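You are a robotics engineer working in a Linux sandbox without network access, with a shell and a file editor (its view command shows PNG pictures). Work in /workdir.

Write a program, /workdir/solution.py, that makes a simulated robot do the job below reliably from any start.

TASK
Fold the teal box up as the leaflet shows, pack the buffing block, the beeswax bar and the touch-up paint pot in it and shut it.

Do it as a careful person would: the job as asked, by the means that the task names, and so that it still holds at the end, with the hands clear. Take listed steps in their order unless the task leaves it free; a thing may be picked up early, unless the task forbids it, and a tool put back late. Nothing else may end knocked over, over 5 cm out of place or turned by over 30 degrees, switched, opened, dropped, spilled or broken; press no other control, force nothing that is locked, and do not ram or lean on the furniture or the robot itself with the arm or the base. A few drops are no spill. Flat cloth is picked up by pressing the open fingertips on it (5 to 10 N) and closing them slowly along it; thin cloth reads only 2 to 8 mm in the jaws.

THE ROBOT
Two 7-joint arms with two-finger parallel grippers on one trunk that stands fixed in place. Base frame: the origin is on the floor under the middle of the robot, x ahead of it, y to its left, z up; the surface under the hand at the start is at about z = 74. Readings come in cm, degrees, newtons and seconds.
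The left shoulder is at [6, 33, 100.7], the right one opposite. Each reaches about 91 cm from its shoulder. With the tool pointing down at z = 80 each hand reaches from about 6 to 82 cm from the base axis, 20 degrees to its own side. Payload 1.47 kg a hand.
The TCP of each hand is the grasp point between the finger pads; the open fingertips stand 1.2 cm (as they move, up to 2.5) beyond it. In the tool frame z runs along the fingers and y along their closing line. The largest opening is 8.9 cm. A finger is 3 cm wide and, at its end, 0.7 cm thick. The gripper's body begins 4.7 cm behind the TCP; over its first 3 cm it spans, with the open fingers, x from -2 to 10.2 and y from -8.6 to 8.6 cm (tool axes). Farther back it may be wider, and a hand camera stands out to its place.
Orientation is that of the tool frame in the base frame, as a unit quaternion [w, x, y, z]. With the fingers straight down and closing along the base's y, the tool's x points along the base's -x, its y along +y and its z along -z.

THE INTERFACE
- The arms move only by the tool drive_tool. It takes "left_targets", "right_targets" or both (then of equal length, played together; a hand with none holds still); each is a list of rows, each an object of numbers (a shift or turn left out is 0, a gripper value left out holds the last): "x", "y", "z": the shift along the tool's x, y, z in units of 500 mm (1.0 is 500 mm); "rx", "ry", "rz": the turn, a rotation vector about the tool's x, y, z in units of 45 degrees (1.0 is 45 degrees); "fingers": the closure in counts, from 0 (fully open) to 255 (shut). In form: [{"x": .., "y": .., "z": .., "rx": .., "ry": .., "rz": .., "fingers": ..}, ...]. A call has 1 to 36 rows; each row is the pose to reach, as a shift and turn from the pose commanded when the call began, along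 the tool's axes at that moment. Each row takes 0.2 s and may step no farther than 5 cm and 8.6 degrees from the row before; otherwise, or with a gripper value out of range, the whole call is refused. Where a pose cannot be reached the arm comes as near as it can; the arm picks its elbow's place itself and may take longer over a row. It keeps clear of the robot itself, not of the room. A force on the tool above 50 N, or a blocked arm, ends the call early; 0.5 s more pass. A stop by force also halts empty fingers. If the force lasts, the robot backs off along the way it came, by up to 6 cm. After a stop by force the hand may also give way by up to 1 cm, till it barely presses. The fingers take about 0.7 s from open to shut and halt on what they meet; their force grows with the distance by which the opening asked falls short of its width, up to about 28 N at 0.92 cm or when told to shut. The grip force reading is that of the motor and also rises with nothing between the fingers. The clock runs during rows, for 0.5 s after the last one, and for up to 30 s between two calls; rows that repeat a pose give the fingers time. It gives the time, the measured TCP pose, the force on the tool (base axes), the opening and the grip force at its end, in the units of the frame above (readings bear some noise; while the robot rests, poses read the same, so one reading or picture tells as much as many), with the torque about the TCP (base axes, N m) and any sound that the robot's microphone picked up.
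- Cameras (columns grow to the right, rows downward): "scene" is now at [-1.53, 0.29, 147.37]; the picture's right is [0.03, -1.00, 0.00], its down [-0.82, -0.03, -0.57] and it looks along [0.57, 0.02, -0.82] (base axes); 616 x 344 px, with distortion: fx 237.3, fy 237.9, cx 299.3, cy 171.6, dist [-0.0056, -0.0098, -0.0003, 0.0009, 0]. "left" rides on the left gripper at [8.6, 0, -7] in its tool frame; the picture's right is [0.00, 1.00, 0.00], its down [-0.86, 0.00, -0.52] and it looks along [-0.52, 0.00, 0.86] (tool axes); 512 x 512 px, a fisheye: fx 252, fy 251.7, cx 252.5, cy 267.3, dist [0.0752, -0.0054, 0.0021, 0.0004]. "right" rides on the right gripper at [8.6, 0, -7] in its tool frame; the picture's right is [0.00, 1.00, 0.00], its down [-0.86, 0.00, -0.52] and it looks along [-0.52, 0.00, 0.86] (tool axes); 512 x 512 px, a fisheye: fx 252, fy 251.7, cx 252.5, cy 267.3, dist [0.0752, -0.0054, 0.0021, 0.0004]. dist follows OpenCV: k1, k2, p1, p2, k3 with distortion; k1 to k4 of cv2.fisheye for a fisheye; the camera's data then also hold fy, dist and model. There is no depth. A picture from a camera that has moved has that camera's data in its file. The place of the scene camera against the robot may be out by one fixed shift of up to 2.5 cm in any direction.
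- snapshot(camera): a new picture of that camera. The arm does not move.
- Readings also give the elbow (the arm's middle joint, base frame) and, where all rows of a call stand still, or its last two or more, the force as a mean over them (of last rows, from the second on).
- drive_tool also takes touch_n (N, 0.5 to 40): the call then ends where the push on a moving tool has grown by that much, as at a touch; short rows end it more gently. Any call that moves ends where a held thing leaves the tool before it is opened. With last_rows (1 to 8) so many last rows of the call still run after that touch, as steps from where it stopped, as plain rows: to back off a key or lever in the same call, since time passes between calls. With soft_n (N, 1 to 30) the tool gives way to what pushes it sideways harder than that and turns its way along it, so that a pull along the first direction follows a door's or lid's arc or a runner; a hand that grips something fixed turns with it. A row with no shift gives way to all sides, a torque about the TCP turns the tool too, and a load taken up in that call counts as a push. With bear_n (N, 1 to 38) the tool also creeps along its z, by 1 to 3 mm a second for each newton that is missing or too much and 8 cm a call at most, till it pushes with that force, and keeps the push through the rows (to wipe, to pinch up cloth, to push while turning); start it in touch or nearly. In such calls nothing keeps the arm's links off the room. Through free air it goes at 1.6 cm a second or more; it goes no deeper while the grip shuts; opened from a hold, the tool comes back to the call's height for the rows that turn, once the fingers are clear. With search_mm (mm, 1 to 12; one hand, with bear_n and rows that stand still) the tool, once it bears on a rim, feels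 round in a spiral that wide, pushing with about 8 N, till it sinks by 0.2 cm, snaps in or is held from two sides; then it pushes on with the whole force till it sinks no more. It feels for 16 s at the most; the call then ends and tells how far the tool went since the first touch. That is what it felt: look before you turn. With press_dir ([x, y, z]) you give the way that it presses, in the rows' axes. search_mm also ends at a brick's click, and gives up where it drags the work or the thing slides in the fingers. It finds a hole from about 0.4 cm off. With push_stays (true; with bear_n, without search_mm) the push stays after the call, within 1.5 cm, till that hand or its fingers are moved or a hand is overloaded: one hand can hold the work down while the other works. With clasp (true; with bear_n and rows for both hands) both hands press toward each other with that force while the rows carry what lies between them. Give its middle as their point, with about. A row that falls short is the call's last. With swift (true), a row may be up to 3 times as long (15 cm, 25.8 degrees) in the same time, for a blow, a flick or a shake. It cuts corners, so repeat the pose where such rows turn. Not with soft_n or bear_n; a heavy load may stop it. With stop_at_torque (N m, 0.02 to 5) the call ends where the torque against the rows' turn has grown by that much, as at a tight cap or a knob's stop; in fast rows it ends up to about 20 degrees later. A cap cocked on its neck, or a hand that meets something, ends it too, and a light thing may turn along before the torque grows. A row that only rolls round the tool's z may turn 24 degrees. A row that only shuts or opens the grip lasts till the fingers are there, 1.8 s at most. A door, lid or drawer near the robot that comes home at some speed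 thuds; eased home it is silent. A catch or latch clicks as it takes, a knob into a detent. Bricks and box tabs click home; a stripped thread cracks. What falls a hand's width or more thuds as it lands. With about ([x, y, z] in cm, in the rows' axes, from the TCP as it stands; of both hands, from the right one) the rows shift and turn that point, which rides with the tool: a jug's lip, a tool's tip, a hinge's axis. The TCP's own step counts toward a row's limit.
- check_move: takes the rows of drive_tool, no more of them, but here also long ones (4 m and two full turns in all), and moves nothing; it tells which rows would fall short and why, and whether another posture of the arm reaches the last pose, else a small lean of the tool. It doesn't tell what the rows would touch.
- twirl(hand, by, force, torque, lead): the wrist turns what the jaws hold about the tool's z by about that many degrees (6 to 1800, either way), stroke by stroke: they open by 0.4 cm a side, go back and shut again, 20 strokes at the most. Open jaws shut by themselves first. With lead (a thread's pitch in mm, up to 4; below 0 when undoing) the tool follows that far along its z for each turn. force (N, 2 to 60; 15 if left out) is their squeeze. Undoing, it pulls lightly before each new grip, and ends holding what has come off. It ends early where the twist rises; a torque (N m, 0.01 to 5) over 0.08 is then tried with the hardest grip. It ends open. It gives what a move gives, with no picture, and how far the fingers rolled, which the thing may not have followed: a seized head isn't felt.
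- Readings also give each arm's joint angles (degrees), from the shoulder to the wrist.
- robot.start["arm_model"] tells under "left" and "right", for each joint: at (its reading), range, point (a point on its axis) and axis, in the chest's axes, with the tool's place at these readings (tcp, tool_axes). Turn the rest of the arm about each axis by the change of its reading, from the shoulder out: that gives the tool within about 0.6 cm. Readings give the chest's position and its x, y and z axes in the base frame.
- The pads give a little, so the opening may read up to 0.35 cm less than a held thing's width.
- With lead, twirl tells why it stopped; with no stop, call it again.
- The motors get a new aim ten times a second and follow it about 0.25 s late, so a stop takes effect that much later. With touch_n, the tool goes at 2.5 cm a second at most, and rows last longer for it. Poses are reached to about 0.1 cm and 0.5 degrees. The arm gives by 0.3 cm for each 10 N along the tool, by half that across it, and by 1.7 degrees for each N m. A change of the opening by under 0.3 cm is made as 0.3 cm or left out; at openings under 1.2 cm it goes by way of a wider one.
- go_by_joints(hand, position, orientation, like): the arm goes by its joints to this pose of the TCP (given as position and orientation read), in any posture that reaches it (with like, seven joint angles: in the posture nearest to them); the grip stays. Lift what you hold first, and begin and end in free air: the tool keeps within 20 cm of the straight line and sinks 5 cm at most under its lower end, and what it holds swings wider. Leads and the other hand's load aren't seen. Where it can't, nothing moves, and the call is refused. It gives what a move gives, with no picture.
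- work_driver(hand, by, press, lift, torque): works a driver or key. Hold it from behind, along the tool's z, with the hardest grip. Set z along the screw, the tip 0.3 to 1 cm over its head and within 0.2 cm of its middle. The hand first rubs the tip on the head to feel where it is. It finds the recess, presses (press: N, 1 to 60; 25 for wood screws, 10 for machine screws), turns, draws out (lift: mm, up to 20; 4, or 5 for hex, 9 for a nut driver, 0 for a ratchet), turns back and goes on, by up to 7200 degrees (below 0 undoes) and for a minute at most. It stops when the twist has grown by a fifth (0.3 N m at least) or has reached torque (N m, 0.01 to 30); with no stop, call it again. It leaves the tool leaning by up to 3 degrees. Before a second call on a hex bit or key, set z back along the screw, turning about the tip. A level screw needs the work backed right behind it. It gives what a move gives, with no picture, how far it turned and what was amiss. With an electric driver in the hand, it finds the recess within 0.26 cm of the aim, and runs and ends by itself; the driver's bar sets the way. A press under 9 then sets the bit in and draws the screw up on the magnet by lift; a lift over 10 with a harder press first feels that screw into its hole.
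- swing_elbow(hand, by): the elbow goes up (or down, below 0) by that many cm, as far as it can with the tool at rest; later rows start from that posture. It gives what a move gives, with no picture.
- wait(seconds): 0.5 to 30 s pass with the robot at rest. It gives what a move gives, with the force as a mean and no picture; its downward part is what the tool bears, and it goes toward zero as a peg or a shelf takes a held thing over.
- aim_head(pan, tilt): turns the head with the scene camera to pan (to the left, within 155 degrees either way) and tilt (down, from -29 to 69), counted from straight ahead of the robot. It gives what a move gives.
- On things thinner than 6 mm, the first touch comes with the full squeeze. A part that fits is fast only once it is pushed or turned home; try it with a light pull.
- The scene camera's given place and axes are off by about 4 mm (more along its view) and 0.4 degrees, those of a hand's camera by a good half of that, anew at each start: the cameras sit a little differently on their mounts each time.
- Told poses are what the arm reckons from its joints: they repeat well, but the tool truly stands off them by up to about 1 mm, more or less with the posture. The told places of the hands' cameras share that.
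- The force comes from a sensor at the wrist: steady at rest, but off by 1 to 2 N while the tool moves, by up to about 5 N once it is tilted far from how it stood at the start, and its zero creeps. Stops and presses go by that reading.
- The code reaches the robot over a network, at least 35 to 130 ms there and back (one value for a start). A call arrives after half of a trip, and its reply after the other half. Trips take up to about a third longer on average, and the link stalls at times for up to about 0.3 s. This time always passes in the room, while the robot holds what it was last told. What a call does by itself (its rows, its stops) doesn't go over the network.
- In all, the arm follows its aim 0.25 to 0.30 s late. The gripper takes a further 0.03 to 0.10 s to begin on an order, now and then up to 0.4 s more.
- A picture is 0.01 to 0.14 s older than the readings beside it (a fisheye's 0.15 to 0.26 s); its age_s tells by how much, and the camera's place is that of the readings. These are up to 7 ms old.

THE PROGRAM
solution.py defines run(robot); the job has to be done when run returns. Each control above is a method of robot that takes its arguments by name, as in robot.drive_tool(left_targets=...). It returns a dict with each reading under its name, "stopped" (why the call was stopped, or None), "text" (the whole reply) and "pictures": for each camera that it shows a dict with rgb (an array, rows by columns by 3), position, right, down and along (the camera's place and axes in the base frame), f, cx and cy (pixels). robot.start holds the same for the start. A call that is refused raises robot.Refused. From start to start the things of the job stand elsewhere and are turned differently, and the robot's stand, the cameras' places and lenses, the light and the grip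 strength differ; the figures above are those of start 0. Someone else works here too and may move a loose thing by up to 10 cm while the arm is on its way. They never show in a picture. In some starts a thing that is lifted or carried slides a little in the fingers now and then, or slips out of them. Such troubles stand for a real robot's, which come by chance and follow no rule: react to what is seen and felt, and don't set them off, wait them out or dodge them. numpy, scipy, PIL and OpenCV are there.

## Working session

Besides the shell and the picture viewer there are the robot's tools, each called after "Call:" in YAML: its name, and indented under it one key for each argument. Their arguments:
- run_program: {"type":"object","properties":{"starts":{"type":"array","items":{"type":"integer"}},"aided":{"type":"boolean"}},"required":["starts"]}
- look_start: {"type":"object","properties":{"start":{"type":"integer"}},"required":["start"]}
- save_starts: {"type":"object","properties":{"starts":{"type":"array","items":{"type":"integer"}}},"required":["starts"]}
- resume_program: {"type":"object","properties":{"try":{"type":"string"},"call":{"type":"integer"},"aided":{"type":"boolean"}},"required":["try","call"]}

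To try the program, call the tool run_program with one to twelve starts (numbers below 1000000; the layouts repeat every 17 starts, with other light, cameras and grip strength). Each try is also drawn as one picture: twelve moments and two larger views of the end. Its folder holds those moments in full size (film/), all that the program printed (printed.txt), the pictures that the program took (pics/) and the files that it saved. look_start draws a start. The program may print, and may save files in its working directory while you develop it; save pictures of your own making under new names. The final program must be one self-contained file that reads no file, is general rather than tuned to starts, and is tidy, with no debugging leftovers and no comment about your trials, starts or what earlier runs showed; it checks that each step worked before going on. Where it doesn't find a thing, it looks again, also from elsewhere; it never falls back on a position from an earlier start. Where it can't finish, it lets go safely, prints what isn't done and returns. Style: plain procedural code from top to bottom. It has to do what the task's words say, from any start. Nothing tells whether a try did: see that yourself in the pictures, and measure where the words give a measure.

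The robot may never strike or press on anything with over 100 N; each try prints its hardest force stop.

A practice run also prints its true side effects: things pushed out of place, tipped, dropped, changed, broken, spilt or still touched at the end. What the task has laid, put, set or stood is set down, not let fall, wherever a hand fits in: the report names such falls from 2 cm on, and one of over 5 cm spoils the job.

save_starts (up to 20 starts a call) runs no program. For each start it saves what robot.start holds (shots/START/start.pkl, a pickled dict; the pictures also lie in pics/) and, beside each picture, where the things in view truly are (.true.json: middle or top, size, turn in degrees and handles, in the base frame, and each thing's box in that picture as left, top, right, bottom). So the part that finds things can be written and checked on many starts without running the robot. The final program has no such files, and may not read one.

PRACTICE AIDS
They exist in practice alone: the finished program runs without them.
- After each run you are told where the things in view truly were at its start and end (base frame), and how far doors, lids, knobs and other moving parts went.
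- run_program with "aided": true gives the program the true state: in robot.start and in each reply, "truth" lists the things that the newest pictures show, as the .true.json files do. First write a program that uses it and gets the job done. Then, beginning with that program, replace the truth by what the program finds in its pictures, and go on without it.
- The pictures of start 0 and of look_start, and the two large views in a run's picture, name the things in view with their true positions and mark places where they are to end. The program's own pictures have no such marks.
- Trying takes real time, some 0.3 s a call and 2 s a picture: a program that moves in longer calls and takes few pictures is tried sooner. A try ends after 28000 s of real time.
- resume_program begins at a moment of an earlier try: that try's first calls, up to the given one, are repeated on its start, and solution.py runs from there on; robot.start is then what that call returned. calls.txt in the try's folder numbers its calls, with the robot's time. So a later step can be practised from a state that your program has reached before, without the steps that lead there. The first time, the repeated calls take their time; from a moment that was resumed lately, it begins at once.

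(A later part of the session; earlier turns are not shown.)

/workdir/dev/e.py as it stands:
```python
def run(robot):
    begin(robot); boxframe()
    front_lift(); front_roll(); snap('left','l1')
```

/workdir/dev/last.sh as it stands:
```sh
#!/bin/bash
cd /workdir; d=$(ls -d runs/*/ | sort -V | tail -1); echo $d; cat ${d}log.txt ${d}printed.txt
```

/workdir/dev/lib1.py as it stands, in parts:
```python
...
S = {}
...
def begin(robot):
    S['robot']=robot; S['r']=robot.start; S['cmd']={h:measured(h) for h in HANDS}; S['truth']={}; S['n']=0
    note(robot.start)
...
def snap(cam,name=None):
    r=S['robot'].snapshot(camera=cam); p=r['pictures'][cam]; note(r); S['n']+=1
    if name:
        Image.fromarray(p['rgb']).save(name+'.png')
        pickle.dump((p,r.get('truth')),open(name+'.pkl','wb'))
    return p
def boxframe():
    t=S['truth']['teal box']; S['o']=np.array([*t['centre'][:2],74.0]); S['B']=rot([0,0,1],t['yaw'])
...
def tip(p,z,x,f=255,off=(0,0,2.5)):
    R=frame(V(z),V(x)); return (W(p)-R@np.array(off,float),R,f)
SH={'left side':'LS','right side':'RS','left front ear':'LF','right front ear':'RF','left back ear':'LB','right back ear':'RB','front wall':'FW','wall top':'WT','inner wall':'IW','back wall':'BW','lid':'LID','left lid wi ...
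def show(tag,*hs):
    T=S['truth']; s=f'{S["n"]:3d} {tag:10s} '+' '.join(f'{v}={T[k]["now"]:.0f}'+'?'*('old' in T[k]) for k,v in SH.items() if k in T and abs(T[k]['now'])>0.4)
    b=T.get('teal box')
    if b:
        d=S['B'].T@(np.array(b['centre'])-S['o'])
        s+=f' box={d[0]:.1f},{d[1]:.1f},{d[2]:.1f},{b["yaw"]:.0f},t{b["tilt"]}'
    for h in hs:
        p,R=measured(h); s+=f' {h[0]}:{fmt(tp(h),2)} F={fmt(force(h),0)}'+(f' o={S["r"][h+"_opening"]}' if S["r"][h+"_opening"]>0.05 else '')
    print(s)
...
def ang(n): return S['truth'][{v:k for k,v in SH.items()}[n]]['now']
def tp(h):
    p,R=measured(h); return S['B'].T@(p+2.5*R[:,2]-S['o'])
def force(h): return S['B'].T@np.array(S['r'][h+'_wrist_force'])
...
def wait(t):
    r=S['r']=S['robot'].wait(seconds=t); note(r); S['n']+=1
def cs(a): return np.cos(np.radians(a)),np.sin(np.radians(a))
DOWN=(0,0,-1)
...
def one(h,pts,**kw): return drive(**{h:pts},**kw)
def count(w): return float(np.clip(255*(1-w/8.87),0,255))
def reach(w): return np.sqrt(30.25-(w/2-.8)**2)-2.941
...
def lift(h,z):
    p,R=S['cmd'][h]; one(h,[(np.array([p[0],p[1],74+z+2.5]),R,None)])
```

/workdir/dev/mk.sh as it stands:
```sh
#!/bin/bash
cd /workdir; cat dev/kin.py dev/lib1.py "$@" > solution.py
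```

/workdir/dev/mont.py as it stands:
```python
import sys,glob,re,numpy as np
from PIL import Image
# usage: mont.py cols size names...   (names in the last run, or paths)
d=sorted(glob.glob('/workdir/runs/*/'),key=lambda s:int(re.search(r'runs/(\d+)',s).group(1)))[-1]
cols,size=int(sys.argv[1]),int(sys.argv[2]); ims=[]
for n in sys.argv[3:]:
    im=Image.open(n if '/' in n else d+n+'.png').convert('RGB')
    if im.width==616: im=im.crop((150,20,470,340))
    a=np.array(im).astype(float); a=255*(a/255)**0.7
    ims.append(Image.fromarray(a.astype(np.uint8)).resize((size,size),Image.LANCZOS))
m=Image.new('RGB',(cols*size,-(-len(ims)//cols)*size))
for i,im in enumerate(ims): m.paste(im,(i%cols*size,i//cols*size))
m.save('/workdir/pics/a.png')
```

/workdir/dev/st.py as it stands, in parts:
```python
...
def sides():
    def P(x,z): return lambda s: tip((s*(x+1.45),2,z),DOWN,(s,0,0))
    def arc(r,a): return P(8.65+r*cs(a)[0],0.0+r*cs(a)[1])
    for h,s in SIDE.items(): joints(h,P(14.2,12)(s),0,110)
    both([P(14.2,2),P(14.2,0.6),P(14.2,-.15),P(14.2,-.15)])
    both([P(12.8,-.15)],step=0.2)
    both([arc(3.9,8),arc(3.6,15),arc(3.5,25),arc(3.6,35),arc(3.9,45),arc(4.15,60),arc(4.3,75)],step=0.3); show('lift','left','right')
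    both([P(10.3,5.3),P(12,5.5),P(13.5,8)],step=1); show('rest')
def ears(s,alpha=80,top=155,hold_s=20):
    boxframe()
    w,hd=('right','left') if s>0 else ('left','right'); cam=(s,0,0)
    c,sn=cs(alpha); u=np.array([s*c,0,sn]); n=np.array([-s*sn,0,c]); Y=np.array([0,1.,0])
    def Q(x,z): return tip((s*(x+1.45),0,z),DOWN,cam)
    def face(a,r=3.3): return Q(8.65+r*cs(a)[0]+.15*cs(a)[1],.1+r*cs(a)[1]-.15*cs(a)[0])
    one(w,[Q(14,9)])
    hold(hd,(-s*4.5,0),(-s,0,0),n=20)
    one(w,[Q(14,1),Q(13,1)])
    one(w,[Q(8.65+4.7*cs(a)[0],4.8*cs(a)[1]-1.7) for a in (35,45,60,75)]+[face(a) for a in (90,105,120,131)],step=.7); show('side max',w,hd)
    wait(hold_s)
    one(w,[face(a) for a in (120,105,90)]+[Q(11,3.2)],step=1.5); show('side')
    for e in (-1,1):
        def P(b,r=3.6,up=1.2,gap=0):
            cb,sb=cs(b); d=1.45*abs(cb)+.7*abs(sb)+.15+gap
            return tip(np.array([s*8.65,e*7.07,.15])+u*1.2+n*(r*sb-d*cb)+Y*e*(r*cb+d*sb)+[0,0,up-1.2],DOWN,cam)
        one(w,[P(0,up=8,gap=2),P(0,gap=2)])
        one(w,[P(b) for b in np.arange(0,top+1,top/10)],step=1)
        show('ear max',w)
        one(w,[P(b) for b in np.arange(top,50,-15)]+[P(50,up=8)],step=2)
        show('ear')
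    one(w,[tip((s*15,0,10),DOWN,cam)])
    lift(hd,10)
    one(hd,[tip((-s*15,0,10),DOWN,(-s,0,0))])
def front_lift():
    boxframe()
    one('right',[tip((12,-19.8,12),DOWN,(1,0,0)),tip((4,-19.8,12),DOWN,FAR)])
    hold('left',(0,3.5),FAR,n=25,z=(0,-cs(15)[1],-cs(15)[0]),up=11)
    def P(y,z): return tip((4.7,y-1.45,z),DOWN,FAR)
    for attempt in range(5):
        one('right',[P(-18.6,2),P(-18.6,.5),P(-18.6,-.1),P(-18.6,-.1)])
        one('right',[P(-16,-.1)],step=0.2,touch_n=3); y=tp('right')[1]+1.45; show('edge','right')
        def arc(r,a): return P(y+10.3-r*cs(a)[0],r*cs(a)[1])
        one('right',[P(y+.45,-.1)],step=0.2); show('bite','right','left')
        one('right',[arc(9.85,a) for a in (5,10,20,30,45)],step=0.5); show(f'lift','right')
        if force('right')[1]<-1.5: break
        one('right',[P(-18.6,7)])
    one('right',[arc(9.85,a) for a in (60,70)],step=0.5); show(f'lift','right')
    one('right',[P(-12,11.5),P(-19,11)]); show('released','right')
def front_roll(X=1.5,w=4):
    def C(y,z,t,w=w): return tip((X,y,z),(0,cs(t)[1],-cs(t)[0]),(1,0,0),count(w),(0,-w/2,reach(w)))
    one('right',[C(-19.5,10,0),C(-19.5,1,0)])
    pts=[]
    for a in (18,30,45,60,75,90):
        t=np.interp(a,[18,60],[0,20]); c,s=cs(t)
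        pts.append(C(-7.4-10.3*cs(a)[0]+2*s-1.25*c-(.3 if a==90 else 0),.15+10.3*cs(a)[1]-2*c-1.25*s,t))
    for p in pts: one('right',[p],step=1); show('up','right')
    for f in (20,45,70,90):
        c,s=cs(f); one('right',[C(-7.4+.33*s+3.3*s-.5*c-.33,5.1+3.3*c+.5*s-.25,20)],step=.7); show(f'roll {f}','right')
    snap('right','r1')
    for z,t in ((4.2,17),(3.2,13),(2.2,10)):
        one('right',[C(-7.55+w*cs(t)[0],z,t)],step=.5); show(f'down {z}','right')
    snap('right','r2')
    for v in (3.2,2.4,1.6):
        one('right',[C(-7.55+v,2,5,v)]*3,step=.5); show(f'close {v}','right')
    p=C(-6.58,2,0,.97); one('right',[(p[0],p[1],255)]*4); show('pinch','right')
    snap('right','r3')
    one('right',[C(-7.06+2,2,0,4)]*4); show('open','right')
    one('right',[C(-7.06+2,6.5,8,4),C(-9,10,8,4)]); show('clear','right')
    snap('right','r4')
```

View /workdir/pics/a.png

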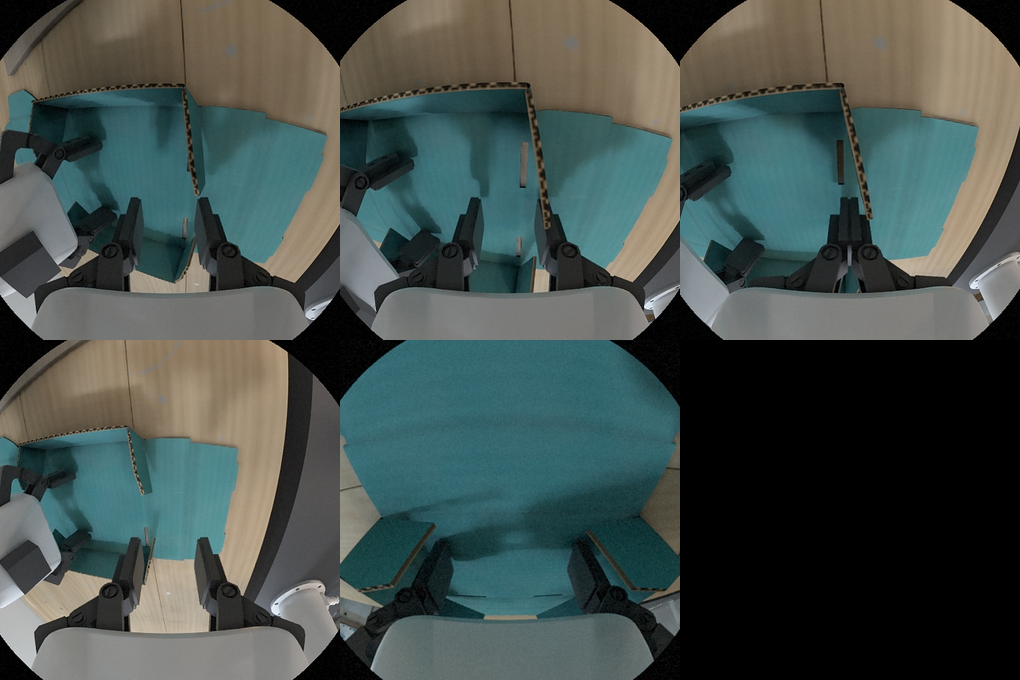

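```bash
cd /workdir
python3 - <<'EOF'
s=open('dev/lib1.py').read()
a=s.index("    T=S['truth']; s=f'{S"); b=s.index("    for h in hs:")
s=s[:a]+"""    T=S['truth']; L=S.setdefault('last',{}); s=f'{S["n"]:3d} {tag:9s}'
    for k,v in SH.items():
        if k in T and abs(T[k]['now']-L.get(k,0))>0.9: s+=f' {v}={T[k]["now"]:.0f}'; L[k]=T[k]['now']
    b=T.get('teal box')
    if b:
        v=np.array([*b['centre'],b['yaw']/3,b['tilt']/3])
        if 'b' not in L or np.abs(v-L['b']).max()>.25:
            L['b']=v; d=S['B'].T@(np.array(b['centre'])-S['o'])
            s+=f' box={d[0]:.1f},{d[1]:.1f},{d[2]:.1f},{b["yaw"]:.0f},t{b["tilt"]}'
"""+s[b:]
open('dev/lib1.py','w').write(s)
s=open('dev/st.py').read()
a=s.index("        one('right',[P(-16,-.1)]"); b=s.index("        one('right',[arc(9.85,a) for a in (5")
s=s[:a]+"""        one('right',[P(-17.1,-.1)],step=0.2); y=tp('right')[1]+1.45; show('bite','right','left')
        def arc(r,a): return P(y+10.3-r*cs(a)[0],r*cs(a)[1])
"""+s[b:]
s=s.replace("""        one('right',[arc(9.85,a) for a in (5,10,20,30,45)],step=0.5); show(f'lift','right')
        if force('right')[1]<-1.5: break
""","""        for a in (5,10,20,30,45):
            one('right',[arc(9.9,a)],step=0.5); show(f'lift {a}','right')
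            if force('right')[1]>-1.5: break
        else: break
""")
s=s.replace("""arc(9.85,a) for a in (60,70)""","""arc(9.9,a) for a in (60,70)""")
s=s.replace("""    one('right',[C(-19.5,10,0)""","""    if ang('FW')<10: return
    one('right',[C(-19.5,10,0)""")
open('dev/st.py','w').write(s)
EOF
dev/mk.sh dev/st.py dev/e.py
```

```text
(no output)
```

Call:
resume_program:
  try: "runs/023_start10"
  call: 38
  aided: true

```text
start 10: the program ran to its end; ended at 197 s after 46 calls; force stops 0; side effects: care box is still touched; picture: runs/025_start10/film.png
truly, at the start (base frame, cm): teal box middle [42.3, 11.4, 74.1], turned -94.0 degrees; buffing block middle [59.4, -12.2, 75.9], turned 97.0 degrees; teal box inside top [42.5, 11.4, 74.3], turned -94.0 degrees; beeswax bar middle [51.5, -13.9, 75.9], turned 108.0 degrees; touch-up paint pot middle [43.7, -15.5, 76.1], turned 102.0 degrees; teal box left back ear middle [52.8, 21.8, 74.1], turned to 0.0 degrees (shut 90.0, open 0.0); teal box left side middle [43.1, 22.4, 74.1], turned to 0.0 degrees (shut 90.0, open 0.0); teal box back wall middle [52.1, 10.7, 74.1], turned to -0.0 degrees (shut 90.0, open 0.0); teal box left lid wing middle [62.4, 20.1, 74.1], turned to 0.0 degrees (shut 90.0, open 0.0); teal box left front ear middle [33.1, 23.1, 74.1], turned to -0.0 degrees (shut 90.0, open 0.0); teal box lid middle [61.4, 10.1, 74.1], turned to 0.0 degrees (shut 90.0, open 0.0); teal box front wall middle [32.5, 12.1, 74.1], turned to -0.0 degrees (shut 90.0, open 0.0); small goods board middle [51.5, -13.9, 74.4], turned 102.0 degrees; teal box wall top middle [29.8, 12.2, 74.1], turned to -0.0 degrees (shut 90.0, open 0.0); teal box right back ear middle [51.3, -0.3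, 74.1], turned to 0.0 degrees (shut 90.0, open 0.0); teal box right side middle [41.6, 0.4, 74.1], turned to 0.0 degrees (shut 90.0, open 0.0)
truly, at the end (base frame, cm): teal box middle [43.7, 11.1, 74.1], turned -92.0 degrees; buffing block middle [59.4, -12.2, 75.9], turned 97.0 degrees; teal box inside top [43.9, 11.1, 74.3], turned -92.0 degrees; beeswax bar middle [51.5, -13.9, 75.9], turned 108.0 degrees; touch-up paint pot middle [43.7, -15.5, 76.1], turned 102.0 degrees; teal box inner wall middle [34.1, 11.5, 81.2], turned to 1.5 degrees (shut 90.0, open 0.0); teal box back wall middle [53.5, 10.6, 74.1], turned to 0.0 degrees (shut 90.0, open 0.0); teal box wall top middle [33.7, 11.5, 78.5], turned to 39.0 degrees (shut 90.0, open 0.0); teal box left back ear middle [51.7, 17.3, 77.0], turned to 76.4 degrees (shut 90.0, open 0.0); teal box right back ear middle [51.0, 4.1, 77.1], turned to 79.1 degrees (shut 90.0, open 0.0); teal box left side middle [44.1, 20.2, 76.5], turned to 77.8 degrees (shut 90.0, open 0.0); teal box right side middle [43.3, 1.9, 76.5], turned to 76.6 degrees (shut 90.0, open 0.0); teal box front wall middle [35.0, 11.4, 76.2], turned to 57.0 degrees (shut 90.0, open 0.0); teal box right front ear middle [35.8, 5.0, 77.2], turned to 79.3 degrees (shut 90.0, open 0.0); teal box left front ear middle [36.4, 17.7, 77.1], turned to 80.0 degrees (shut 90.0, open 0.0); teal box lid middle [62.8, 10.3, 74.1], turned to -0.0 degrees (shut 90.0, open 0.0)
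truly, parts that move: teal box left back ear turns from 90 (shut) to 0 (open) degrees: 0 at the start, 0 to 76.6 on the way, 76.4 at the end; teal box left side turns from 90 (shut) to 0 (open) degrees: 0 at the start, 0 to 81.1 on the way, 77.8 at the end; teal box back wall turns from 90 (shut) to 0 (open) degrees: -0 at the start, -0 to 0.2 on the way, 0 at the end; teal box left lid wing turns from 90 (shut) to 0 (open) degrees: 0 at the start, 0 to 0 on the way, 0 at the end; teal box left front ear turns from 90 (shut) to 0 (open) degrees: -0 at the start, -0 to 135.7 on the way, 80 at the end; teal box lid turns from 90 (shut) to 0 (open) degrees: 0 at the start, -0.2 to 0 on the way, -0 at the end; teal box front wall turns from 90 (shut) to 0 (open) degrees: -0 at the start, -0 to 103.1 on the way, 57 at the end; teal box wall top turns from 90 (shut) to 0 (open) degrees: -0 at the start, -0.1 to 71.8 on the way, 39 at the end
```

```bash
cd /workdir; dev/last.sh
```

```text
runs/025_start10/
  5 bite      LS=73 RS=71 LF=77 RF=77 LB=77 RB=79 box=0.1,0.2,0.1,-93,t0 r:(4.82,-19.03,-0.03) F=(2,-7,2) l:(0.06,3.35,-0.65) F=(-3,-3,22) o=8.91
  6 lift 5    FW=3 WT=2 IW=1 r:(4.82,-18.95,0.79) F=(1,-5,-0)
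  7 lift 10   FW=6 WT=4 IW=3 r:(4.84,-18.84,1.63) F=(1,-4,0)
  8 lift 20   FW=11 WT=8 IW=7 r:(4.82,-18.31,3.35) F=(1,-5,0)
  9 lift 30   FW=0 WT=-0 IW=-0 r:(4.74,-17.37,5.01) F=(0,-0,0)
 12 bite      r:(4.74,-18.90,-0.05) F=(-0,-5,1) l:(0.09,3.47,-0.67) F=(-1,-1,21) o=8.91
 13 lift 5    FW=3 WT=2 IW=1 r:(4.77,-18.83,0.77) F=(0,-6,-0)
 14 lift 10   FW=6 WT=4 IW=4 r:(4.78,-18.72,1.70) F=(0,-6,0)
 15 lift 20   FW=11 WT=9 IW=8 r:(4.78,-18.23,3.34) F=(1,-5,0)
 16 lift 30   FW=18 WT=12 IW=11 r:(4.79,-17.46,4.94) F=(1,-5,0)
 17 lift 45   FW=31 WT=13 IW=12 r:(4.75,-15.85,7.05) F=(2,-5,2)
 18 lift      LF=79 FW=61 WT=10 IW=9 r:(4.77,-11.99,9.34) F=(1,-2,0)
 19 released  LF=77 FW=26 WT=-0 IW=0 r:(4.82,-20.50,11.07) F=(-0,0,-0)
 21 up        r:(1.52,-20.47,1.35) F=(-0,-0,0) o=4.0
 22 up        r:(1.57,-19.42,2.96) F=(0,-0,0) o=4.0
 23 up        FW=41 WT=2 IW=2 r:(1.57,-17.46,4.76) F=(-1,-1,0) o=3.97
 24 up        FW=55 WT=5 IW=4 r:(1.55,-14.96,6.06) F=(-0,-2,-0) o=3.97
 25 up        LF=82 RF=82 FW=69 WT=6 IW=5 r:(1.56,-12.51,7.04) F=(-1,-2,-1) o=3.97
 26 up        LF=88 RF=88 FW=84 r:(1.55,-10.15,7.38) F=(0,-1,0) o=3.97
 27 roll 20   LF=94 RF=93 FW=91 r:(1.48,-8.89,7.37) F=(0,-2,-0) o=3.97
 28 roll 45   LS=72 LF=111 RF=109 FW=96 WT=12 IW=10 r:(1.49,-7.52,6.95) F=(-0,-3,3) o=4.0
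 29 roll 70   LS=70 RS=70 LF=122 RF=120 FW=99 WT=19 IW=12 r:(1.44,-6.36,6.03) F=(-0,-2,6) o=4.08
 30 roll 90   LS=68 RS=68 LF=129 RF=129 FW=101 WT=25 r:(1.35,-5.87,5.07) F=(0,-2,8) o=4.16
 32 down 4.2  LS=67 LF=136 RF=137 FW=103 WT=36 IW=9 r:(1.39,-5.50,4.03) F=(-0,-1,8) o=4.29
 33 down 3.2  RS=67 LF=131 RF=132 FW=102 WT=32 IW=8 r:(1.43,-5.38,3.14) F=(-0,-0,7) o=4.4
 34 down 2.2  LF=128 RF=128 FW=101 WT=44 IW=12 r:(1.42,-5.15,2.41) F=(-0,2,10) o=4.48
 37 close 3.2 LS=74 RS=74 LF=126 RF=126 FW=97 WT=55 IW=11 box=0.2,0.5,0.1,-93,t0 r:(1.40,-5.62,2.55) F=(4,-3,17) o=3.51
 38 close 2.4 LS=76 RS=76 LF=120 RF=121 FW=92 WT=62 r:(1.37,-5.96,2.48) F=(2,0,14) o=3.27
 40 close 1.6 LS=77 RS=77 LF=111 RF=111 FW=86 WT=67 r:(1.36,-6.41,2.53) F=(-0,2,10) o=3.27
 41 pinch     LS=80 RS=80 FW=85 WT=72 IW=12 r:(1.39,-6.73,2.48) F=(1,3,8) o=3.27
 43 open      RS=81 LF=115 RF=116 FW=91 IW=7 r:(1.37,-6.93,2.29) F=(0,1,8) o=4.43
 44 clear     LS=78 RS=77 LF=80 RF=79 FW=57 WT=39 IW=2 box=0.2,1.2,0.1,-92,t0 r:(1.49,-11.07,9.65) F=(-0,-0,0) o=4.05
```

```bash
cd /workdir; python3 dev/mont.py 2 500 r1 r2 r3 r4
```

```text
(no output)
```

View /workdir/pics/a.png

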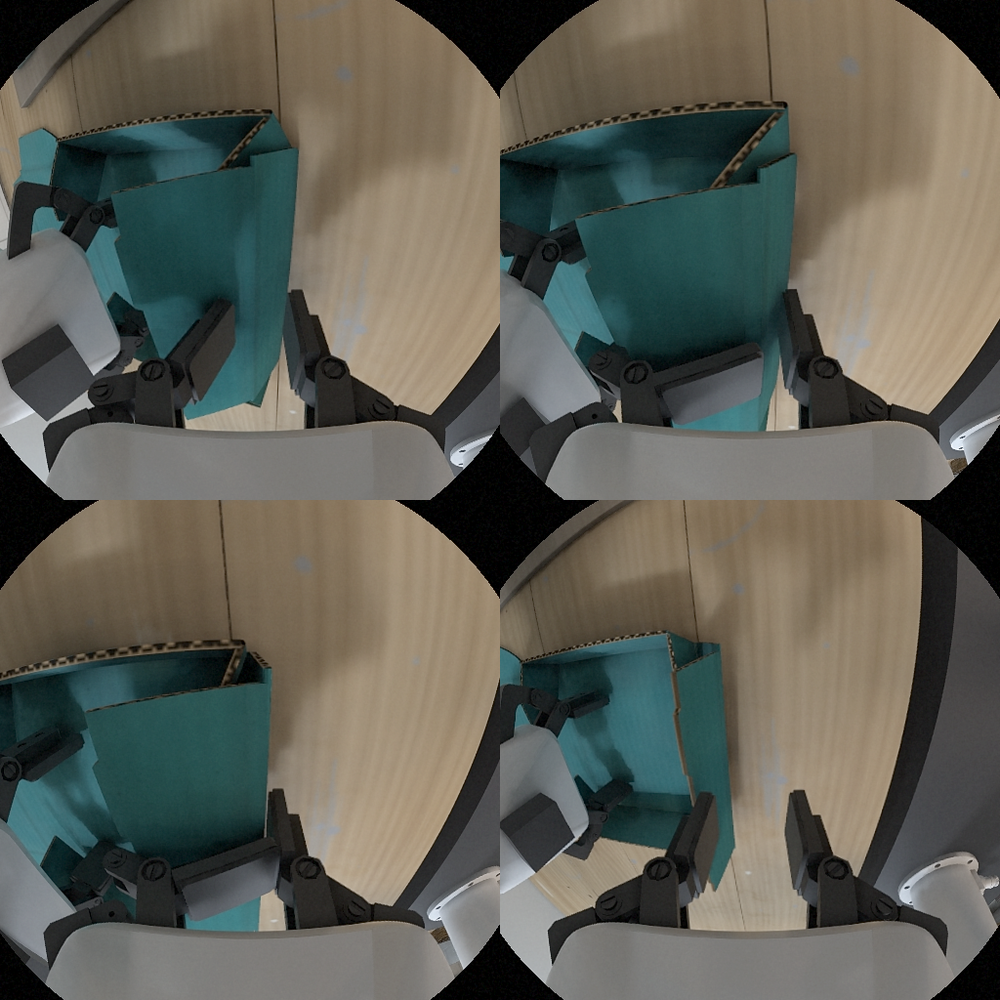

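```bash
cd /workdir
python3 - <<'EOF'
s=open('dev/st.py').read()
a=s.index("def front_roll")
s=s[:a]+"""def front_roll(X=1.5):
    def T(y,z,t): return tip((X,y,z),(0,cs(t)[1],-cs(t)[0]),(1,0,0))
    one('right',[T(-19.5,10,0),T(-19.5,2,0)])
    pts=[]
    for a in (25,35,45,60,75,90):
        t=np.interp(a,[25,60],[0,15]); c,s=cs(t)
        pts.append(T(-7.4-10.3*cs(a)[0]+2*s-1.25*c+(.4 if a==90 else 0),.15+10.3*cs(a)[1]-2*c-1.25*s,t))
    one('right',pts,step=1); show('up','right')
    for f in (20,45,70,90,105,120):
        c,s=cs(f); d=.15+.7*abs(cs(f+15)[0]); one('right',[T(-7.4+3.5*s-d*c,5.05+3.5*c+d*s,15)],step=.7); show(f'roll {f}','right')
    one('right',[T(-4,3,15)],step=.7); show('down','right')
    snap('right','r1')
    one('right',[T(-5,7,15),T(-9,11,15)],step=1); show('off','right')
def front_pinch(X=1.5,w=4.4):
    def N(y,z,t,w=w): return tip((X,y,z),(0,cs(t)[1],-cs(t)[0]),(1,0,0),count(w),(0,w/2,reach(w)))
    one('right',[N(-15,10,30),N(-15,6,30)]); show('pre','right')
    for y,z,t in ((-13,5.5,35),(-10.5,4.2,35),(-9,4,33),(-7.6,4,30),(-7.55,3.5,20),(-7.55,2.5,12),(-7.55,1.6,8)):
        one('right',[N(y,z,t)],step=.5); show(f'{y} {z}','right')
    snap('right','r2')
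    for v in (3.4,2.5,1.6):
        one('right',[N(-7.55,1.8,4,v)]*3,step=.5); show(f'close {v}','right')
    p=N(-7.55,1.8,0,.97); one('right',[(p[0],p[1],255)]*4); show('pinch','right')
    snap('right','r3')
    one('right',[N(-9.06,2,0,4)]*4); show('open','right')
    one('right',[N(-9.06,6.5,8,4),N(-11,10,8,4)]); show('clear','right')
    snap('right','r4')
"""
open('dev/st.py','w').write(s)
EOF
cat > dev/e.py <<'EOF'
def run(robot):
    begin(robot); boxframe()
    front_lift(); front_roll(); front_pinch()
EOF
dev/mk.sh dev/st.py dev/e.py
```

```text
(no output)
```

Call:
resume_program:
  try: "runs/023_start10"
  call: 38
  aided: true

```text
start 10: the program ran to its end; ended at 211 s after 48 calls; force stops 0; side effects: care box is still touched; picture: runs/026_start10/film.png
truly, at the start (base frame, cm): teal box middle [42.3, 11.4, 74.1], turned -94.0 degrees; buffing block middle [59.4, -12.2, 75.9], turned 97.0 degrees; teal box inside top [42.5, 11.4, 74.3], turned -94.0 degrees; beeswax bar middle [51.5, -13.9, 75.9], turned 108.0 degrees; touch-up paint pot middle [43.7, -15.5, 76.1], turned 102.0 degrees; teal box left back ear middle [52.8, 21.8, 74.1], turned to 0.0 degrees (shut 90.0, open 0.0); teal box left side middle [43.1, 22.4, 74.1], turned to 0.0 degrees (shut 90.0, open 0.0); teal box back wall middle [52.1, 10.7, 74.1], turned to -0.0 degrees (shut 90.0, open 0.0); teal box left lid wing middle [62.4, 20.1, 74.1], turned to 0.0 degrees (shut 90.0, open 0.0); teal box left front ear middle [33.1, 23.1, 74.1], turned to -0.0 degrees (shut 90.0, open 0.0); teal box lid middle [61.4, 10.1, 74.1], turned to 0.0 degrees (shut 90.0, open 0.0); teal box front wall middle [32.5, 12.1, 74.1], turned to -0.0 degrees (shut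 90.0, open 0.0); small goods board middle [51.5, -13.9, 74.4], turned 102.0 degrees; teal box wall top middle [29.8, 12.2, 74.1], turned to -0.0 degrees (shut 90.0, open 0.0); teal box right back ear middle [51.3, -0.3, 74.1], turned to 0.0 degrees (shut 90.0, open 0.0); teal box right side middle [41.6, 0.4, 74.1], turned to 0.0 degrees (shut 90.0, open 0.0)
truly, at the end (base frame, cm): teal box middle [43.1, 11.2, 74.1], turned -93.0 degrees; buffing block middle [59.4, -12.2, 75.9], turned 97.0 degrees; teal box inside top [43.3, 11.1, 74.3], turned -93.0 degrees; beeswax bar middle [51.5, -13.9, 75.9], turned 108.0 degrees; teal box inner wall middle [33.4, 11.7, 81.0], turned to 1.5 degrees (shut 90.0, open 0.0); teal box back wall middle [52.9, 10.6, 74.1], turned to 0.0 degrees (shut 90.0, open 0.0); teal box left back ear middle [51.2, 17.3, 77.0], turned to 76.4 degrees (shut 90.0, open 0.0); teal box right back ear middle [50.3, 4.1, 77.1], turned to 79.2 degrees (shut 90.0, open 0.0); teal box wall top middle [33.0, 11.7, 78.4], turned to 45.1 degrees (shut 90.0, open 0.0); teal box left side middle [43.7, 20.3, 76.5], turned to 77.8 degrees (shut 90.0, open 0.0); teal box right side middle [42.6, 2.0, 76.5], turned to 76.6 degrees (shut 90.0, open 0.0); teal box front wall middle [34.3, 11.7, 76.1], turned to 53.7 degrees (shut 90.0, open 0.0); teal box right front ear middle [35.1, 5.2, 77.1], turned to 78.0 degrees (shut 90.0, open 0.0); teal box left front ear middle [35.9, 17.9, 77.1], turned to 78.8 degrees (shut 90.0, open 0.0); teal box lid middle [62.2, 10.0, 74.2], turned to -0.0 degrees (shut 90.0, open 0.0); teal box left lid wing middle [63.1, 20.0, 74.2], turned to 0.0 degrees (shut 90.0, open 0.0)
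truly, parts that move: teal box left back ear turns from 90 (shut) to 0 (open) degrees: 0 at the start, 0 to 76.6 on the way, 76.4 at the end; teal box left side turns from 90 (shut) to 0 (open) degrees: 0 at the start, 0 to 86.9 on the way, 77.8 at the end; teal box back wall turns from 90 (shut) to 0 (open) degrees: -0 at the start, -0 to 0.2 on the way, 0 at the end; teal box left lid wing turns from 90 (shut) to 0 (open) degrees: 0 at the start, 0 to 0 on the way, 0 at the end; teal box left front ear turns from 90 (shut) to 0 (open) degrees: -0 at the start, -0 to 125.2 on the way, 78.8 at the end; teal box lid turns from 90 (shut) to 0 (open) degrees: 0 at the start, -0.2 to 0 on the way, -0 at the end; teal box front wall turns from 90 (shut) to 0 (open) degrees: -0 at the start, -0 to 96.3 on the way, 53.7 at the end; teal box wall top turns from 90 (shut) to 0 (open) degrees: -0 at the start, -0.1 to 82.3 on the way, 45.1 at the end
```

```bash
cd /workdir; dev/last.sh; python3 dev/mont.py 4 320 r1 r2 r3 r4
```

```text
runs/026_start10/
  5 bite      LS=73 RS=71 LF=77 RF=77 LB=77 RB=79 box=0.1,0.2,0.1,-93,t0 r:(4.82,-19.03,-0.03) F=(2,-7,2) l:(0.06,3.35,-0.65) F=(-3,-3,22) o=8.91
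  6 lift 5    FW=3 WT=2 IW=1 r:(4.82,-18.95,0.79) F=(1,-5,-0)
  7 lift 10   FW=6 WT=4 IW=3 r:(4.84,-18.84,1.63) F=(1,-4,0)
  8 lift 20   FW=11 WT=8 IW=7 r:(4.82,-18.31,3.35) F=(1,-5,0)
  9 lift 30   FW=0 WT=-0 IW=-0 r:(4.74,-17.37,5.01) F=(0,-0,0)
 12 bite      r:(4.74,-18.90,-0.05) F=(-0,-5,1) l:(0.09,3.47,-0.67) F=(-1,-1,21) o=8.91
 13 lift 5    FW=3 WT=2 IW=1 r:(4.77,-18.83,0.77) F=(0,-6,-0)
 14 lift 10   FW=6 WT=4 IW=4 r:(4.78,-18.72,1.70) F=(0,-6,0)
 15 lift 20   FW=11 WT=9 IW=8 r:(4.78,-18.23,3.34) F=(1,-5,0)
 16 lift 30   FW=18 WT=12 IW=11 r:(4.79,-17.46,4.94) F=(1,-5,0)
 17 lift 45   FW=31 WT=13 IW=12 r:(4.75,-15.85,7.05) F=(2,-5,2)
 18 lift      LF=79 FW=61 WT=10 IW=9 r:(4.77,-11.99,9.34) F=(1,-2,0)
 19 released  LF=77 FW=26 WT=-0 IW=0 r:(4.82,-20.50,11.07) F=(-0,0,-0)
 21 up        LF=83 RF=82 FW=71 WT=27 IW=13 r:(1.37,-7.79,8.54) F=(-1,-2,4)
 22 roll 20   LF=86 RF=86 FW=80 WT=22 IW=9 r:(1.43,-6.99,8.75) F=(-1,-2,2)
 23 roll 45   LF=101 RF=100 FW=94 WT=21 IW=8 r:(1.51,-5.36,7.97) F=(0,-2,2)
 24 roll 70   LF=111 RF=112 FW=96 WT=38 IW=13 r:(1.43,-4.15,6.82) F=(0,-1,6)
 25 roll 90   LS=75 RS=75 LF=120 RF=120 WT=52 r:(1.42,-3.74,6.09) F=(2,-0,10)
 26 roll 105  LS=76 RS=76 LF=122 RF=122 WT=55 IW=14 r:(1.41,-3.65,5.90) F=(7,-2,20)
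 27 roll 120  LS=78 RS=78 LF=124 RF=124 WT=57 r:(1.41,-3.60,5.75) F=(11,-3,31)
 28 down      LS=78 RS=78 LF=125 RF=126 WT=59 r:(1.41,-3.57,5.64) F=(18,-8,45)
 30 off       RS=77 LF=79 RF=78 FW=54 WT=32 IW=1 r:(1.57,-9.11,11.03) F=(-0,-0,-0)
 31 pre       r:(1.56,-13.10,7.06) F=(-0,-0,1) o=4.35
 32 -13 5.5   LS=77 RS=76 LF=80 RF=79 FW=59 WT=38 r:(1.51,-11.19,6.73) F=(-1,-1,2) o=4.35
 33 -10.5 4.2 LS=75 RS=74 LF=87 RF=86 FW=80 WT=39 r:(1.51,-8.74,5.45) F=(-1,-1,2) o=4.35
 34 -9 4      LS=76 RS=75 LF=103 RF=104 FW=93 WT=42 IW=3 r:(1.55,-7.18,5.13) F=(0,-2,2) o=4.35
 35 -7.6 4    RS=76 LF=109 RF=109 FW=94 WT=49 IW=5 r:(1.45,-5.72,5.17) F=(-1,-2,3) o=4.43
 36 -7.55 3.5 LS=79 RS=79 LF=114 RF=114 WT=61 IW=8 r:(1.43,-5.26,4.67) F=(1,0,9) o=4.59
 37 -7.55 2.5 LS=83 RS=83 LF=109 RF=109 FW=90 WT=72 r:(1.31,-5.26,3.34) F=(-1,-0,7) o=4.64
 39 -7.55 1.6 RS=82 LF=103 RF=104 FW=92 WT=60 box=0.1,0.5,0.1,-94,t0 r:(1.23,-5.26,2.08) F=(-2,-1,6) o=4.81
 41 close 3.4 LS=84 RS=84 LF=96 RF=97 FW=85 WT=72 IW=12 r:(1.30,-5.86,1.99) F=(-2,-1,4) o=3.81
 42 close 2.5 LS=85 RS=85 LF=94 RF=96 WT=75 box=0.2,0.6,0.1,-93,t0 r:(1.39,-6.12,2.00) F=(-1,-0,5) o=3.35
 43 close 1.6 LF=89 RF=90 FW=80 WT=80 r:(1.38,-6.54,1.95) F=(-2,1,4) o=3.4
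 44 pinch     LS=87 RS=87 WT=82 IW=14 r:(1.40,-6.80,1.90) F=(-2,2,3) o=3.4
 46 open      LF=91 RF=93 FW=85 WT=79 IW=7 r:(1.38,-6.95,2.11) F=(-0,-0,6) o=4.43
 47 clear     LS=78 RS=77 LF=79 RF=78 FW=54 WT=45 IW=2 r:(1.54,-8.95,10.01) F=(0,-0,-0) o=4.05
```

View /workdir/pics/a.png

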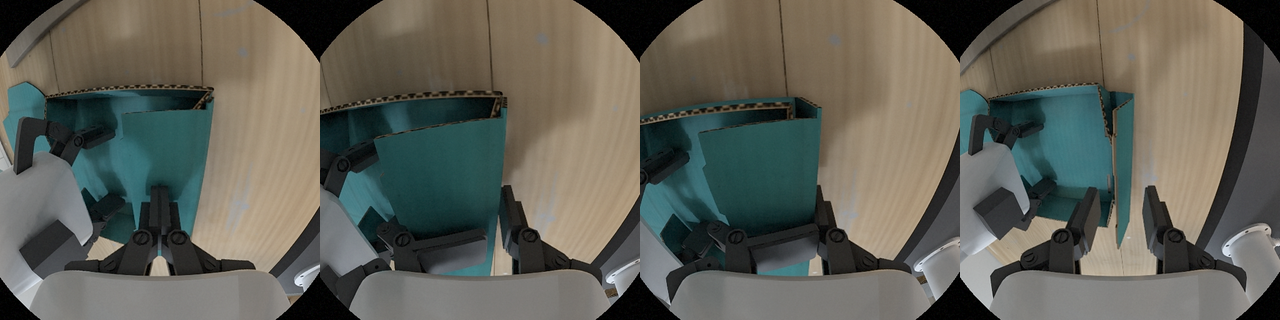

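```bash
cd /workdir
python3 - <<'EOF'
s=open('dev/st.py').read()
s=s.replace("def ears(s,alpha=80,top=155,hold_s=20)","def ears(s,alpha=85,top=150,hold_s=30)")
s=s.replace("for a in (90,105,120,131)]","for a in (90,105,120,135,150)]")
s=s.replace("    wait(hold_s)\n","    wait(hold_s); show('held',w)\n").replace("for a in (120,105,90)]","for a in (135,120,105,90)]")
s=s.replace("""    one(w,[tip((s*15,0,10),DOWN,cam)])
    lift(hd,10)""","""    one(w,[Q(11,8),Q(11,2.5),Q(8.6,2.5),Q(8.6,2.5)]); show('nudge',w)
    one(w,[Q(11,2.5),Q(13.5,10)]); show('nudged')
    lift(hd,10)""")
open('dev/st.py','w').write(s)
EOF
cat > dev/e.py <<'EOF'
def run(robot):
    begin(robot); boxframe()
    sides(); ears(1); ears(-1); front_lift(); front_roll(); front_pinch()
EOF
dev/mk.sh dev/st.py dev/e.py
```

```text
(no output)
```

Call:
run_program:
  starts: [10]
  aided: true

```text
start 10: the program ran to its end; ended at 230 s after 87 calls; force stops 0; side effects: care box is still touched; picture: runs/027_start10/film.png
truly, at the start (base frame, cm): teal box middle [42.3, 11.4, 74.1], turned -94.0 degrees; buffing block middle [59.4, -12.2, 75.9], turned 97.0 degrees; teal box inside top [42.5, 11.4, 74.3], turned -94.0 degrees; beeswax bar middle [51.5, -13.9, 75.9], turned 108.0 degrees; touch-up paint pot middle [43.7, -15.5, 76.1], turned 102.0 degrees; teal box left back ear middle [52.8, 21.8, 74.1], turned to 0.0 degrees (shut 90.0, open 0.0); teal box left side middle [43.1, 22.4, 74.1], turned to 0.0 degrees (shut 90.0, open 0.0); teal box back wall middle [52.1, 10.7, 74.1], turned to -0.0 degrees (shut 90.0, open 0.0); teal box left lid wing middle [62.4, 20.1, 74.1], turned to 0.0 degrees (shut 90.0, open 0.0); teal box left front ear middle [33.1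, 23.1, 74.1], turned to -0.0 degrees (shut 90.0, open 0.0); teal box lid middle [61.4, 10.1, 74.1], turned to 0.0 degrees (shut 90.0, open 0.0); teal box front wall middle [32.5, 12.1, 74.1], turned to -0.0 degrees (shut 90.0, open 0.0); small goods board middle [51.5, -13.9, 74.4], turned 102.0 degrees; teal box wall top middle [29.8, 12.2, 74.1], turned to -0.0 degrees (shut 90.0, open 0.0); teal box right back ear middle [51.3, -0.3, 74.1], turned to 0.0 degrees (shut 90.0, open 0.0); teal box right side middle [41.6, 0.4, 74.1], turned to 0.0 degrees (shut 90.0, open 0.0)
truly, at the end (base frame, cm): teal box middle [42.9, 11.4, 74.1], turned -94.0 degrees; buffing block middle [59.4, -12.2, 75.9], turned 97.0 degrees; teal box inside top [43.0, 11.4, 74.3], turned -94.0 degrees; beeswax bar middle [51.5, -13.9, 75.9], turned 108.0 degrees; touch-up paint pot middle [43.7, -15.5, 76.1], turned 102.0 degrees; teal box back wall middle [52.7, 10.8, 74.2], turned to 0.2 degrees (shut 90.0, open 0.0); teal box inner wall middle [34.5, 12.0, 80.0], turned to 33.9 degrees (shut 90.0, open 0.0); teal box right back ear middle [50.1, 4.7, 76.8], turned to 78.0 degrees (shut 90.0, open 0.0); teal box left back ear middle [51.0, 17.1, 76.7], turned to 76.1 degrees (shut 90.0, open 0.0); teal box wall top middle [32.6, 12.1, 78.2], turned to 55.7 degrees (shut 90.0, open 0.0); teal box left side middle [43.5, 20.2, 76.6], turned to 85.6 degrees (shut 90.0, open 0.0); teal box right side middle [42.3, 2.6, 76.6], turned to 84.7 degrees (shut 90.0, open 0.0); teal box front wall middle [34.0, 12.0, 76.0], turned to 51.4 degrees (shut 90.0, open 0.0); teal box right front ear middle [35.1, 6.0, 76.8], turned to 83.1 degrees (shut 90.0, open 0.0); teal box left front ear middle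 [35.9, 17.8, 76.8], turned to 83.8 degrees (shut 90.0, open 0.0); teal box lid middle [61.9, 10.1, 74.2], turned to -0.2 degrees (shut 90.0, open 0.0)
truly, parts that move: teal box left back ear turns from 90 (shut) to 0 (open) degrees: 0 at the start, -20.5 to 148.7 on the way, 76.1 at the end; teal box left side turns from 90 (shut) to 0 (open) degrees: 0 at the start, 0 to 143.4 on the way, 85.6 at the end; teal box back wall turns from 90 (shut) to 0 (open) degrees: -0 at the start, -0 to 0.2 on the way, 0.2 at the end; teal box left lid wing turns from 90 (shut) to 0 (open) degrees: 0 at the start, 0 to 0 on the way, 0 at the end; teal box left front ear turns from 90 (shut) to 0 (open) degrees: -0 at the start, -20.6 to 146.9 on the way, 83.8 at the end; teal box lid turns from 90 (shut) to 0 (open) degrees: 0 at the start, -0.2 to 0 on the way, -0.2 at the end; teal box front wall turns from 90 (shut) to 0 (open) degrees: -0 at the start, -0 to 93.9 on the way, 51.4 at the end; teal box wall top turns from 90 (shut) to 0 (open) degrees: -0 at the start, -0.1 to 98.3 on the way, 55.7 at the end
```

```bash
cd /workdir; dev/last.sh; python3 dev/mont.py 4 320 r1 r2 r3 r4
```

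```text
runs/027_start10/
   q left [  9.  -7.   0. 139.   0.  48.  95.] [13.7, -7.0, -4.9, 139.0, -0.8, 47.9, 95.6]
   q right [ 38.   6.  -0. 124.   0.  50. 132.] [31.6, 5.9, 6.1, 124.2, -0.8, 50.1, 132.2]
  5 lift      LS=74 RS=77 box=0.1,0.1,0.1,-94,t0 l:(-11.47,2.05,4.56) F=(-7,-4,11) r:(11.35,2.09,4.66) F=(6,-2,10)
  6 rest      LS=35 RS=37
 11 side max  RS=140 RF=-8 RB=-8 r:(7.64,-0.04,2.26) F=(9,-3,9) l:(-4.48,-0.03,-1.03) F=(-2,-4,20) o=8.91
 12 held      RS=142 RF=-16 RB=-16 box=-0.1,-0.0,0.1,-94,t0 r:(7.50,0.05,2.18) F=(6,-1,6)
 13 side      RS=85 RF=-5 RB=-5
 15 ear max   RS=82 RF=150 r:(5.43,-4.78,1.67) F=(-1,-0,0)
 16 ear       RS=79 RF=77
 18 ear max   RS=81 RB=151 r:(5.46,4.74,1.62) F=(-1,0,0)
 19 ear       RS=79 RB=78
 20 nudge     RS=92 r:(10.11,-0.03,2.50) F=(1,0,0)
 21 nudged    RS=85
 28 side max  LS=140 LF=-10 LB=-10 l:(-7.77,-0.06,2.26) F=(-10,-4,9) r:(4.44,-0.02,-1.02) F=(5,-2,17) o=8.91
 29 held      LS=143 LF=-21 LB=-20 l:(-7.62,-0.01,2.12) F=(-7,-2,6)
 30 side      LS=86 LF=-8 LB=-8
 32 ear max   LS=83 LF=147 l:(-5.43,-4.85,1.63) F=(1,-1,0)
 33 ear       LS=80 LF=75
 35 ear max   LS=84 LB=149 l:(-5.43,4.79,1.63) F=(1,0,0)
 36 ear       LS=80 LB=76
 37 nudge     LS=92 l:(-10.30,-0.08,2.48) F=(-5,-1,2)
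 38 nudged    LS=86
 45 bite      box=0.1,0.2,0.1,-94,t0 r:(4.74,-19.09,-0.05) F=(2,-8,5) l:(0.06,3.31,-0.67) F=(-2,-3,22) o=8.91
 46 lift 5    FW=3 WT=1 IW=1 r:(4.80,-18.98,0.74) F=(1,-5,-0)
 47 lift 10   FW=6 WT=4 IW=3 r:(4.82,-18.86,1.56) F=(1,-5,-0)
 48 lift 20   FW=11 WT=8 IW=7 r:(4.81,-18.39,3.22) F=(1,-5,0)
 49 lift 30   FW=0 WT=0 IW=0 r:(4.73,-17.37,5.01) F=(-0,-0,-0)
 52 bite      r:(4.74,-18.95,-0.06) F=(1,-7,2) l:(0.09,3.47,-0.69) F=(-1,-0,20) o=8.91
 53 lift 5    FW=4 WT=2 IW=2 r:(4.79,-18.88,0.77) F=(-0,-6,-0)
 54 lift 10   FW=6 WT=4 IW=4 r:(4.79,-18.75,1.58) F=(0,-5,-0)
 55 lift 20   FW=12 WT=8 IW=7 r:(4.81,-18.26,3.26) F=(1,-4,-0)
 56 lift 30   FW=19 WT=11 IW=10 r:(4.82,-17.45,4.90) F=(2,-5,1)
 57 lift 45   LS=84 FW=32 WT=13 IW=11 r:(4.79,-15.91,6.96) F=(1,-4,1)
 58 lift      LS=79 RS=80 LF=82 RF=82 FW=61 WT=10 IW=9 r:(4.74,-12.08,9.26) F=(0,-2,0)
 59 released  LF=75 RF=77 FW=26 WT=-0 IW=0 r:(4.80,-20.46,10.97) F=(0,-0,-0)
 61 up        LS=77 RS=78 LF=89 RF=89 FW=88 WT=6 IW=5 r:(1.55,-7.76,8.18) F=(1,-2,1)
 62 roll 20   LF=92 RF=92 FW=91 WT=8 IW=6 r:(1.46,-6.95,8.60) F=(-0,-2,-0)
 63 roll 45   LF=107 RF=108 FW=94 WT=16 IW=13 r:(1.48,-5.33,8.10) F=(0,-3,3)
 64 roll 70   WT=43 r:(1.43,-4.07,6.80) F=(-0,-2,4)
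 65 roll 90   LS=81 RS=81 LF=110 RF=110 FW=93 WT=59 r:(1.45,-3.71,5.93) F=(1,-1,8)
 66 roll 105  LS=82 RS=82 LF=112 RF=112 WT=61 IW=18 r:(1.43,-3.63,5.65) F=(5,-3,17)
 67 roll 120  LS=88 RS=88 LF=110 RF=110 FW=91 WT=71 IW=24 r:(1.42,-3.70,4.94) F=(6,-2,17)
 68 down      IW=26 r:(1.41,-3.69,4.84) F=(12,-6,31)
 70 off       LS=86 RS=85 LF=84 RF=83 FW=51 WT=40 IW=11 r:(1.50,-9.02,11.00) F=(-0,-0,0)
 71 pre       r:(1.48,-13.03,7.05) F=(-1,-1,1) o=4.35
 72 -13 5.5   FW=53 r:(1.54,-11.20,6.68) F=(-1,-1,1) o=4.35
 73 -10.5 4.2 LS=84 RS=83 LF=86 RF=86 FW=67 WT=57 IW=13 r:(1.51,-8.73,5.44) F=(-1,-1,2) o=4.35
 74 -9 4      LF=88 RF=88 FW=80 WT=60 r:(1.52,-7.12,5.13) F=(0,-1,2) o=4.35
 75 -7.6 4    LF=96 RF=97 FW=90 WT=58 r:(1.48,-5.64,5.04) F=(-0,-2,1) o=4.35
 76 -7.55 3.5 LS=86 RS=86 LF=97 WT=71 IW=20 r:(1.49,-5.47,4.25) F=(0,-2,3) o=4.35
 77 -7.55 2.5 LS=89 RS=89 LF=94 RF=94 WT=90 IW=25 r:(1.48,-5.36,3.05) F=(0,-1,5) o=4.4
 78 -7.55 1.6 LS=90 RS=90 LF=92 RF=92 WT=98 IW=31 r:(1.46,-5.21,2.09) F=(-0,0,6) o=4.43
 80 close 3.4 LF=90 RF=90 IW=39 r:(1.47,-5.63,2.17) F=(-1,2,4) o=3.4
 81 close 2.5 IW=51 r:(1.56,-5.91,2.12) F=(-2,5,1) o=2.43
 82 close 1.6 FW=89 WT=97 IW=62 r:(1.54,-6.26,2.08) F=(-1,7,1) o=2.0
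 83 pinch     RF=90 r:(1.55,-6.32,2.12) F=(-1,8,2) o=1.97
 85 open      WT=94 IW=58 r:(1.57,-6.90,1.95) F=(0,3,1) o=4.08
 86 clear     LS=86 RS=85 LF=84 RF=83 FW=51 WT=56 IW=34 r:(1.51,-9.08,10.23) F=(-0,-0,0) o=4.05
```

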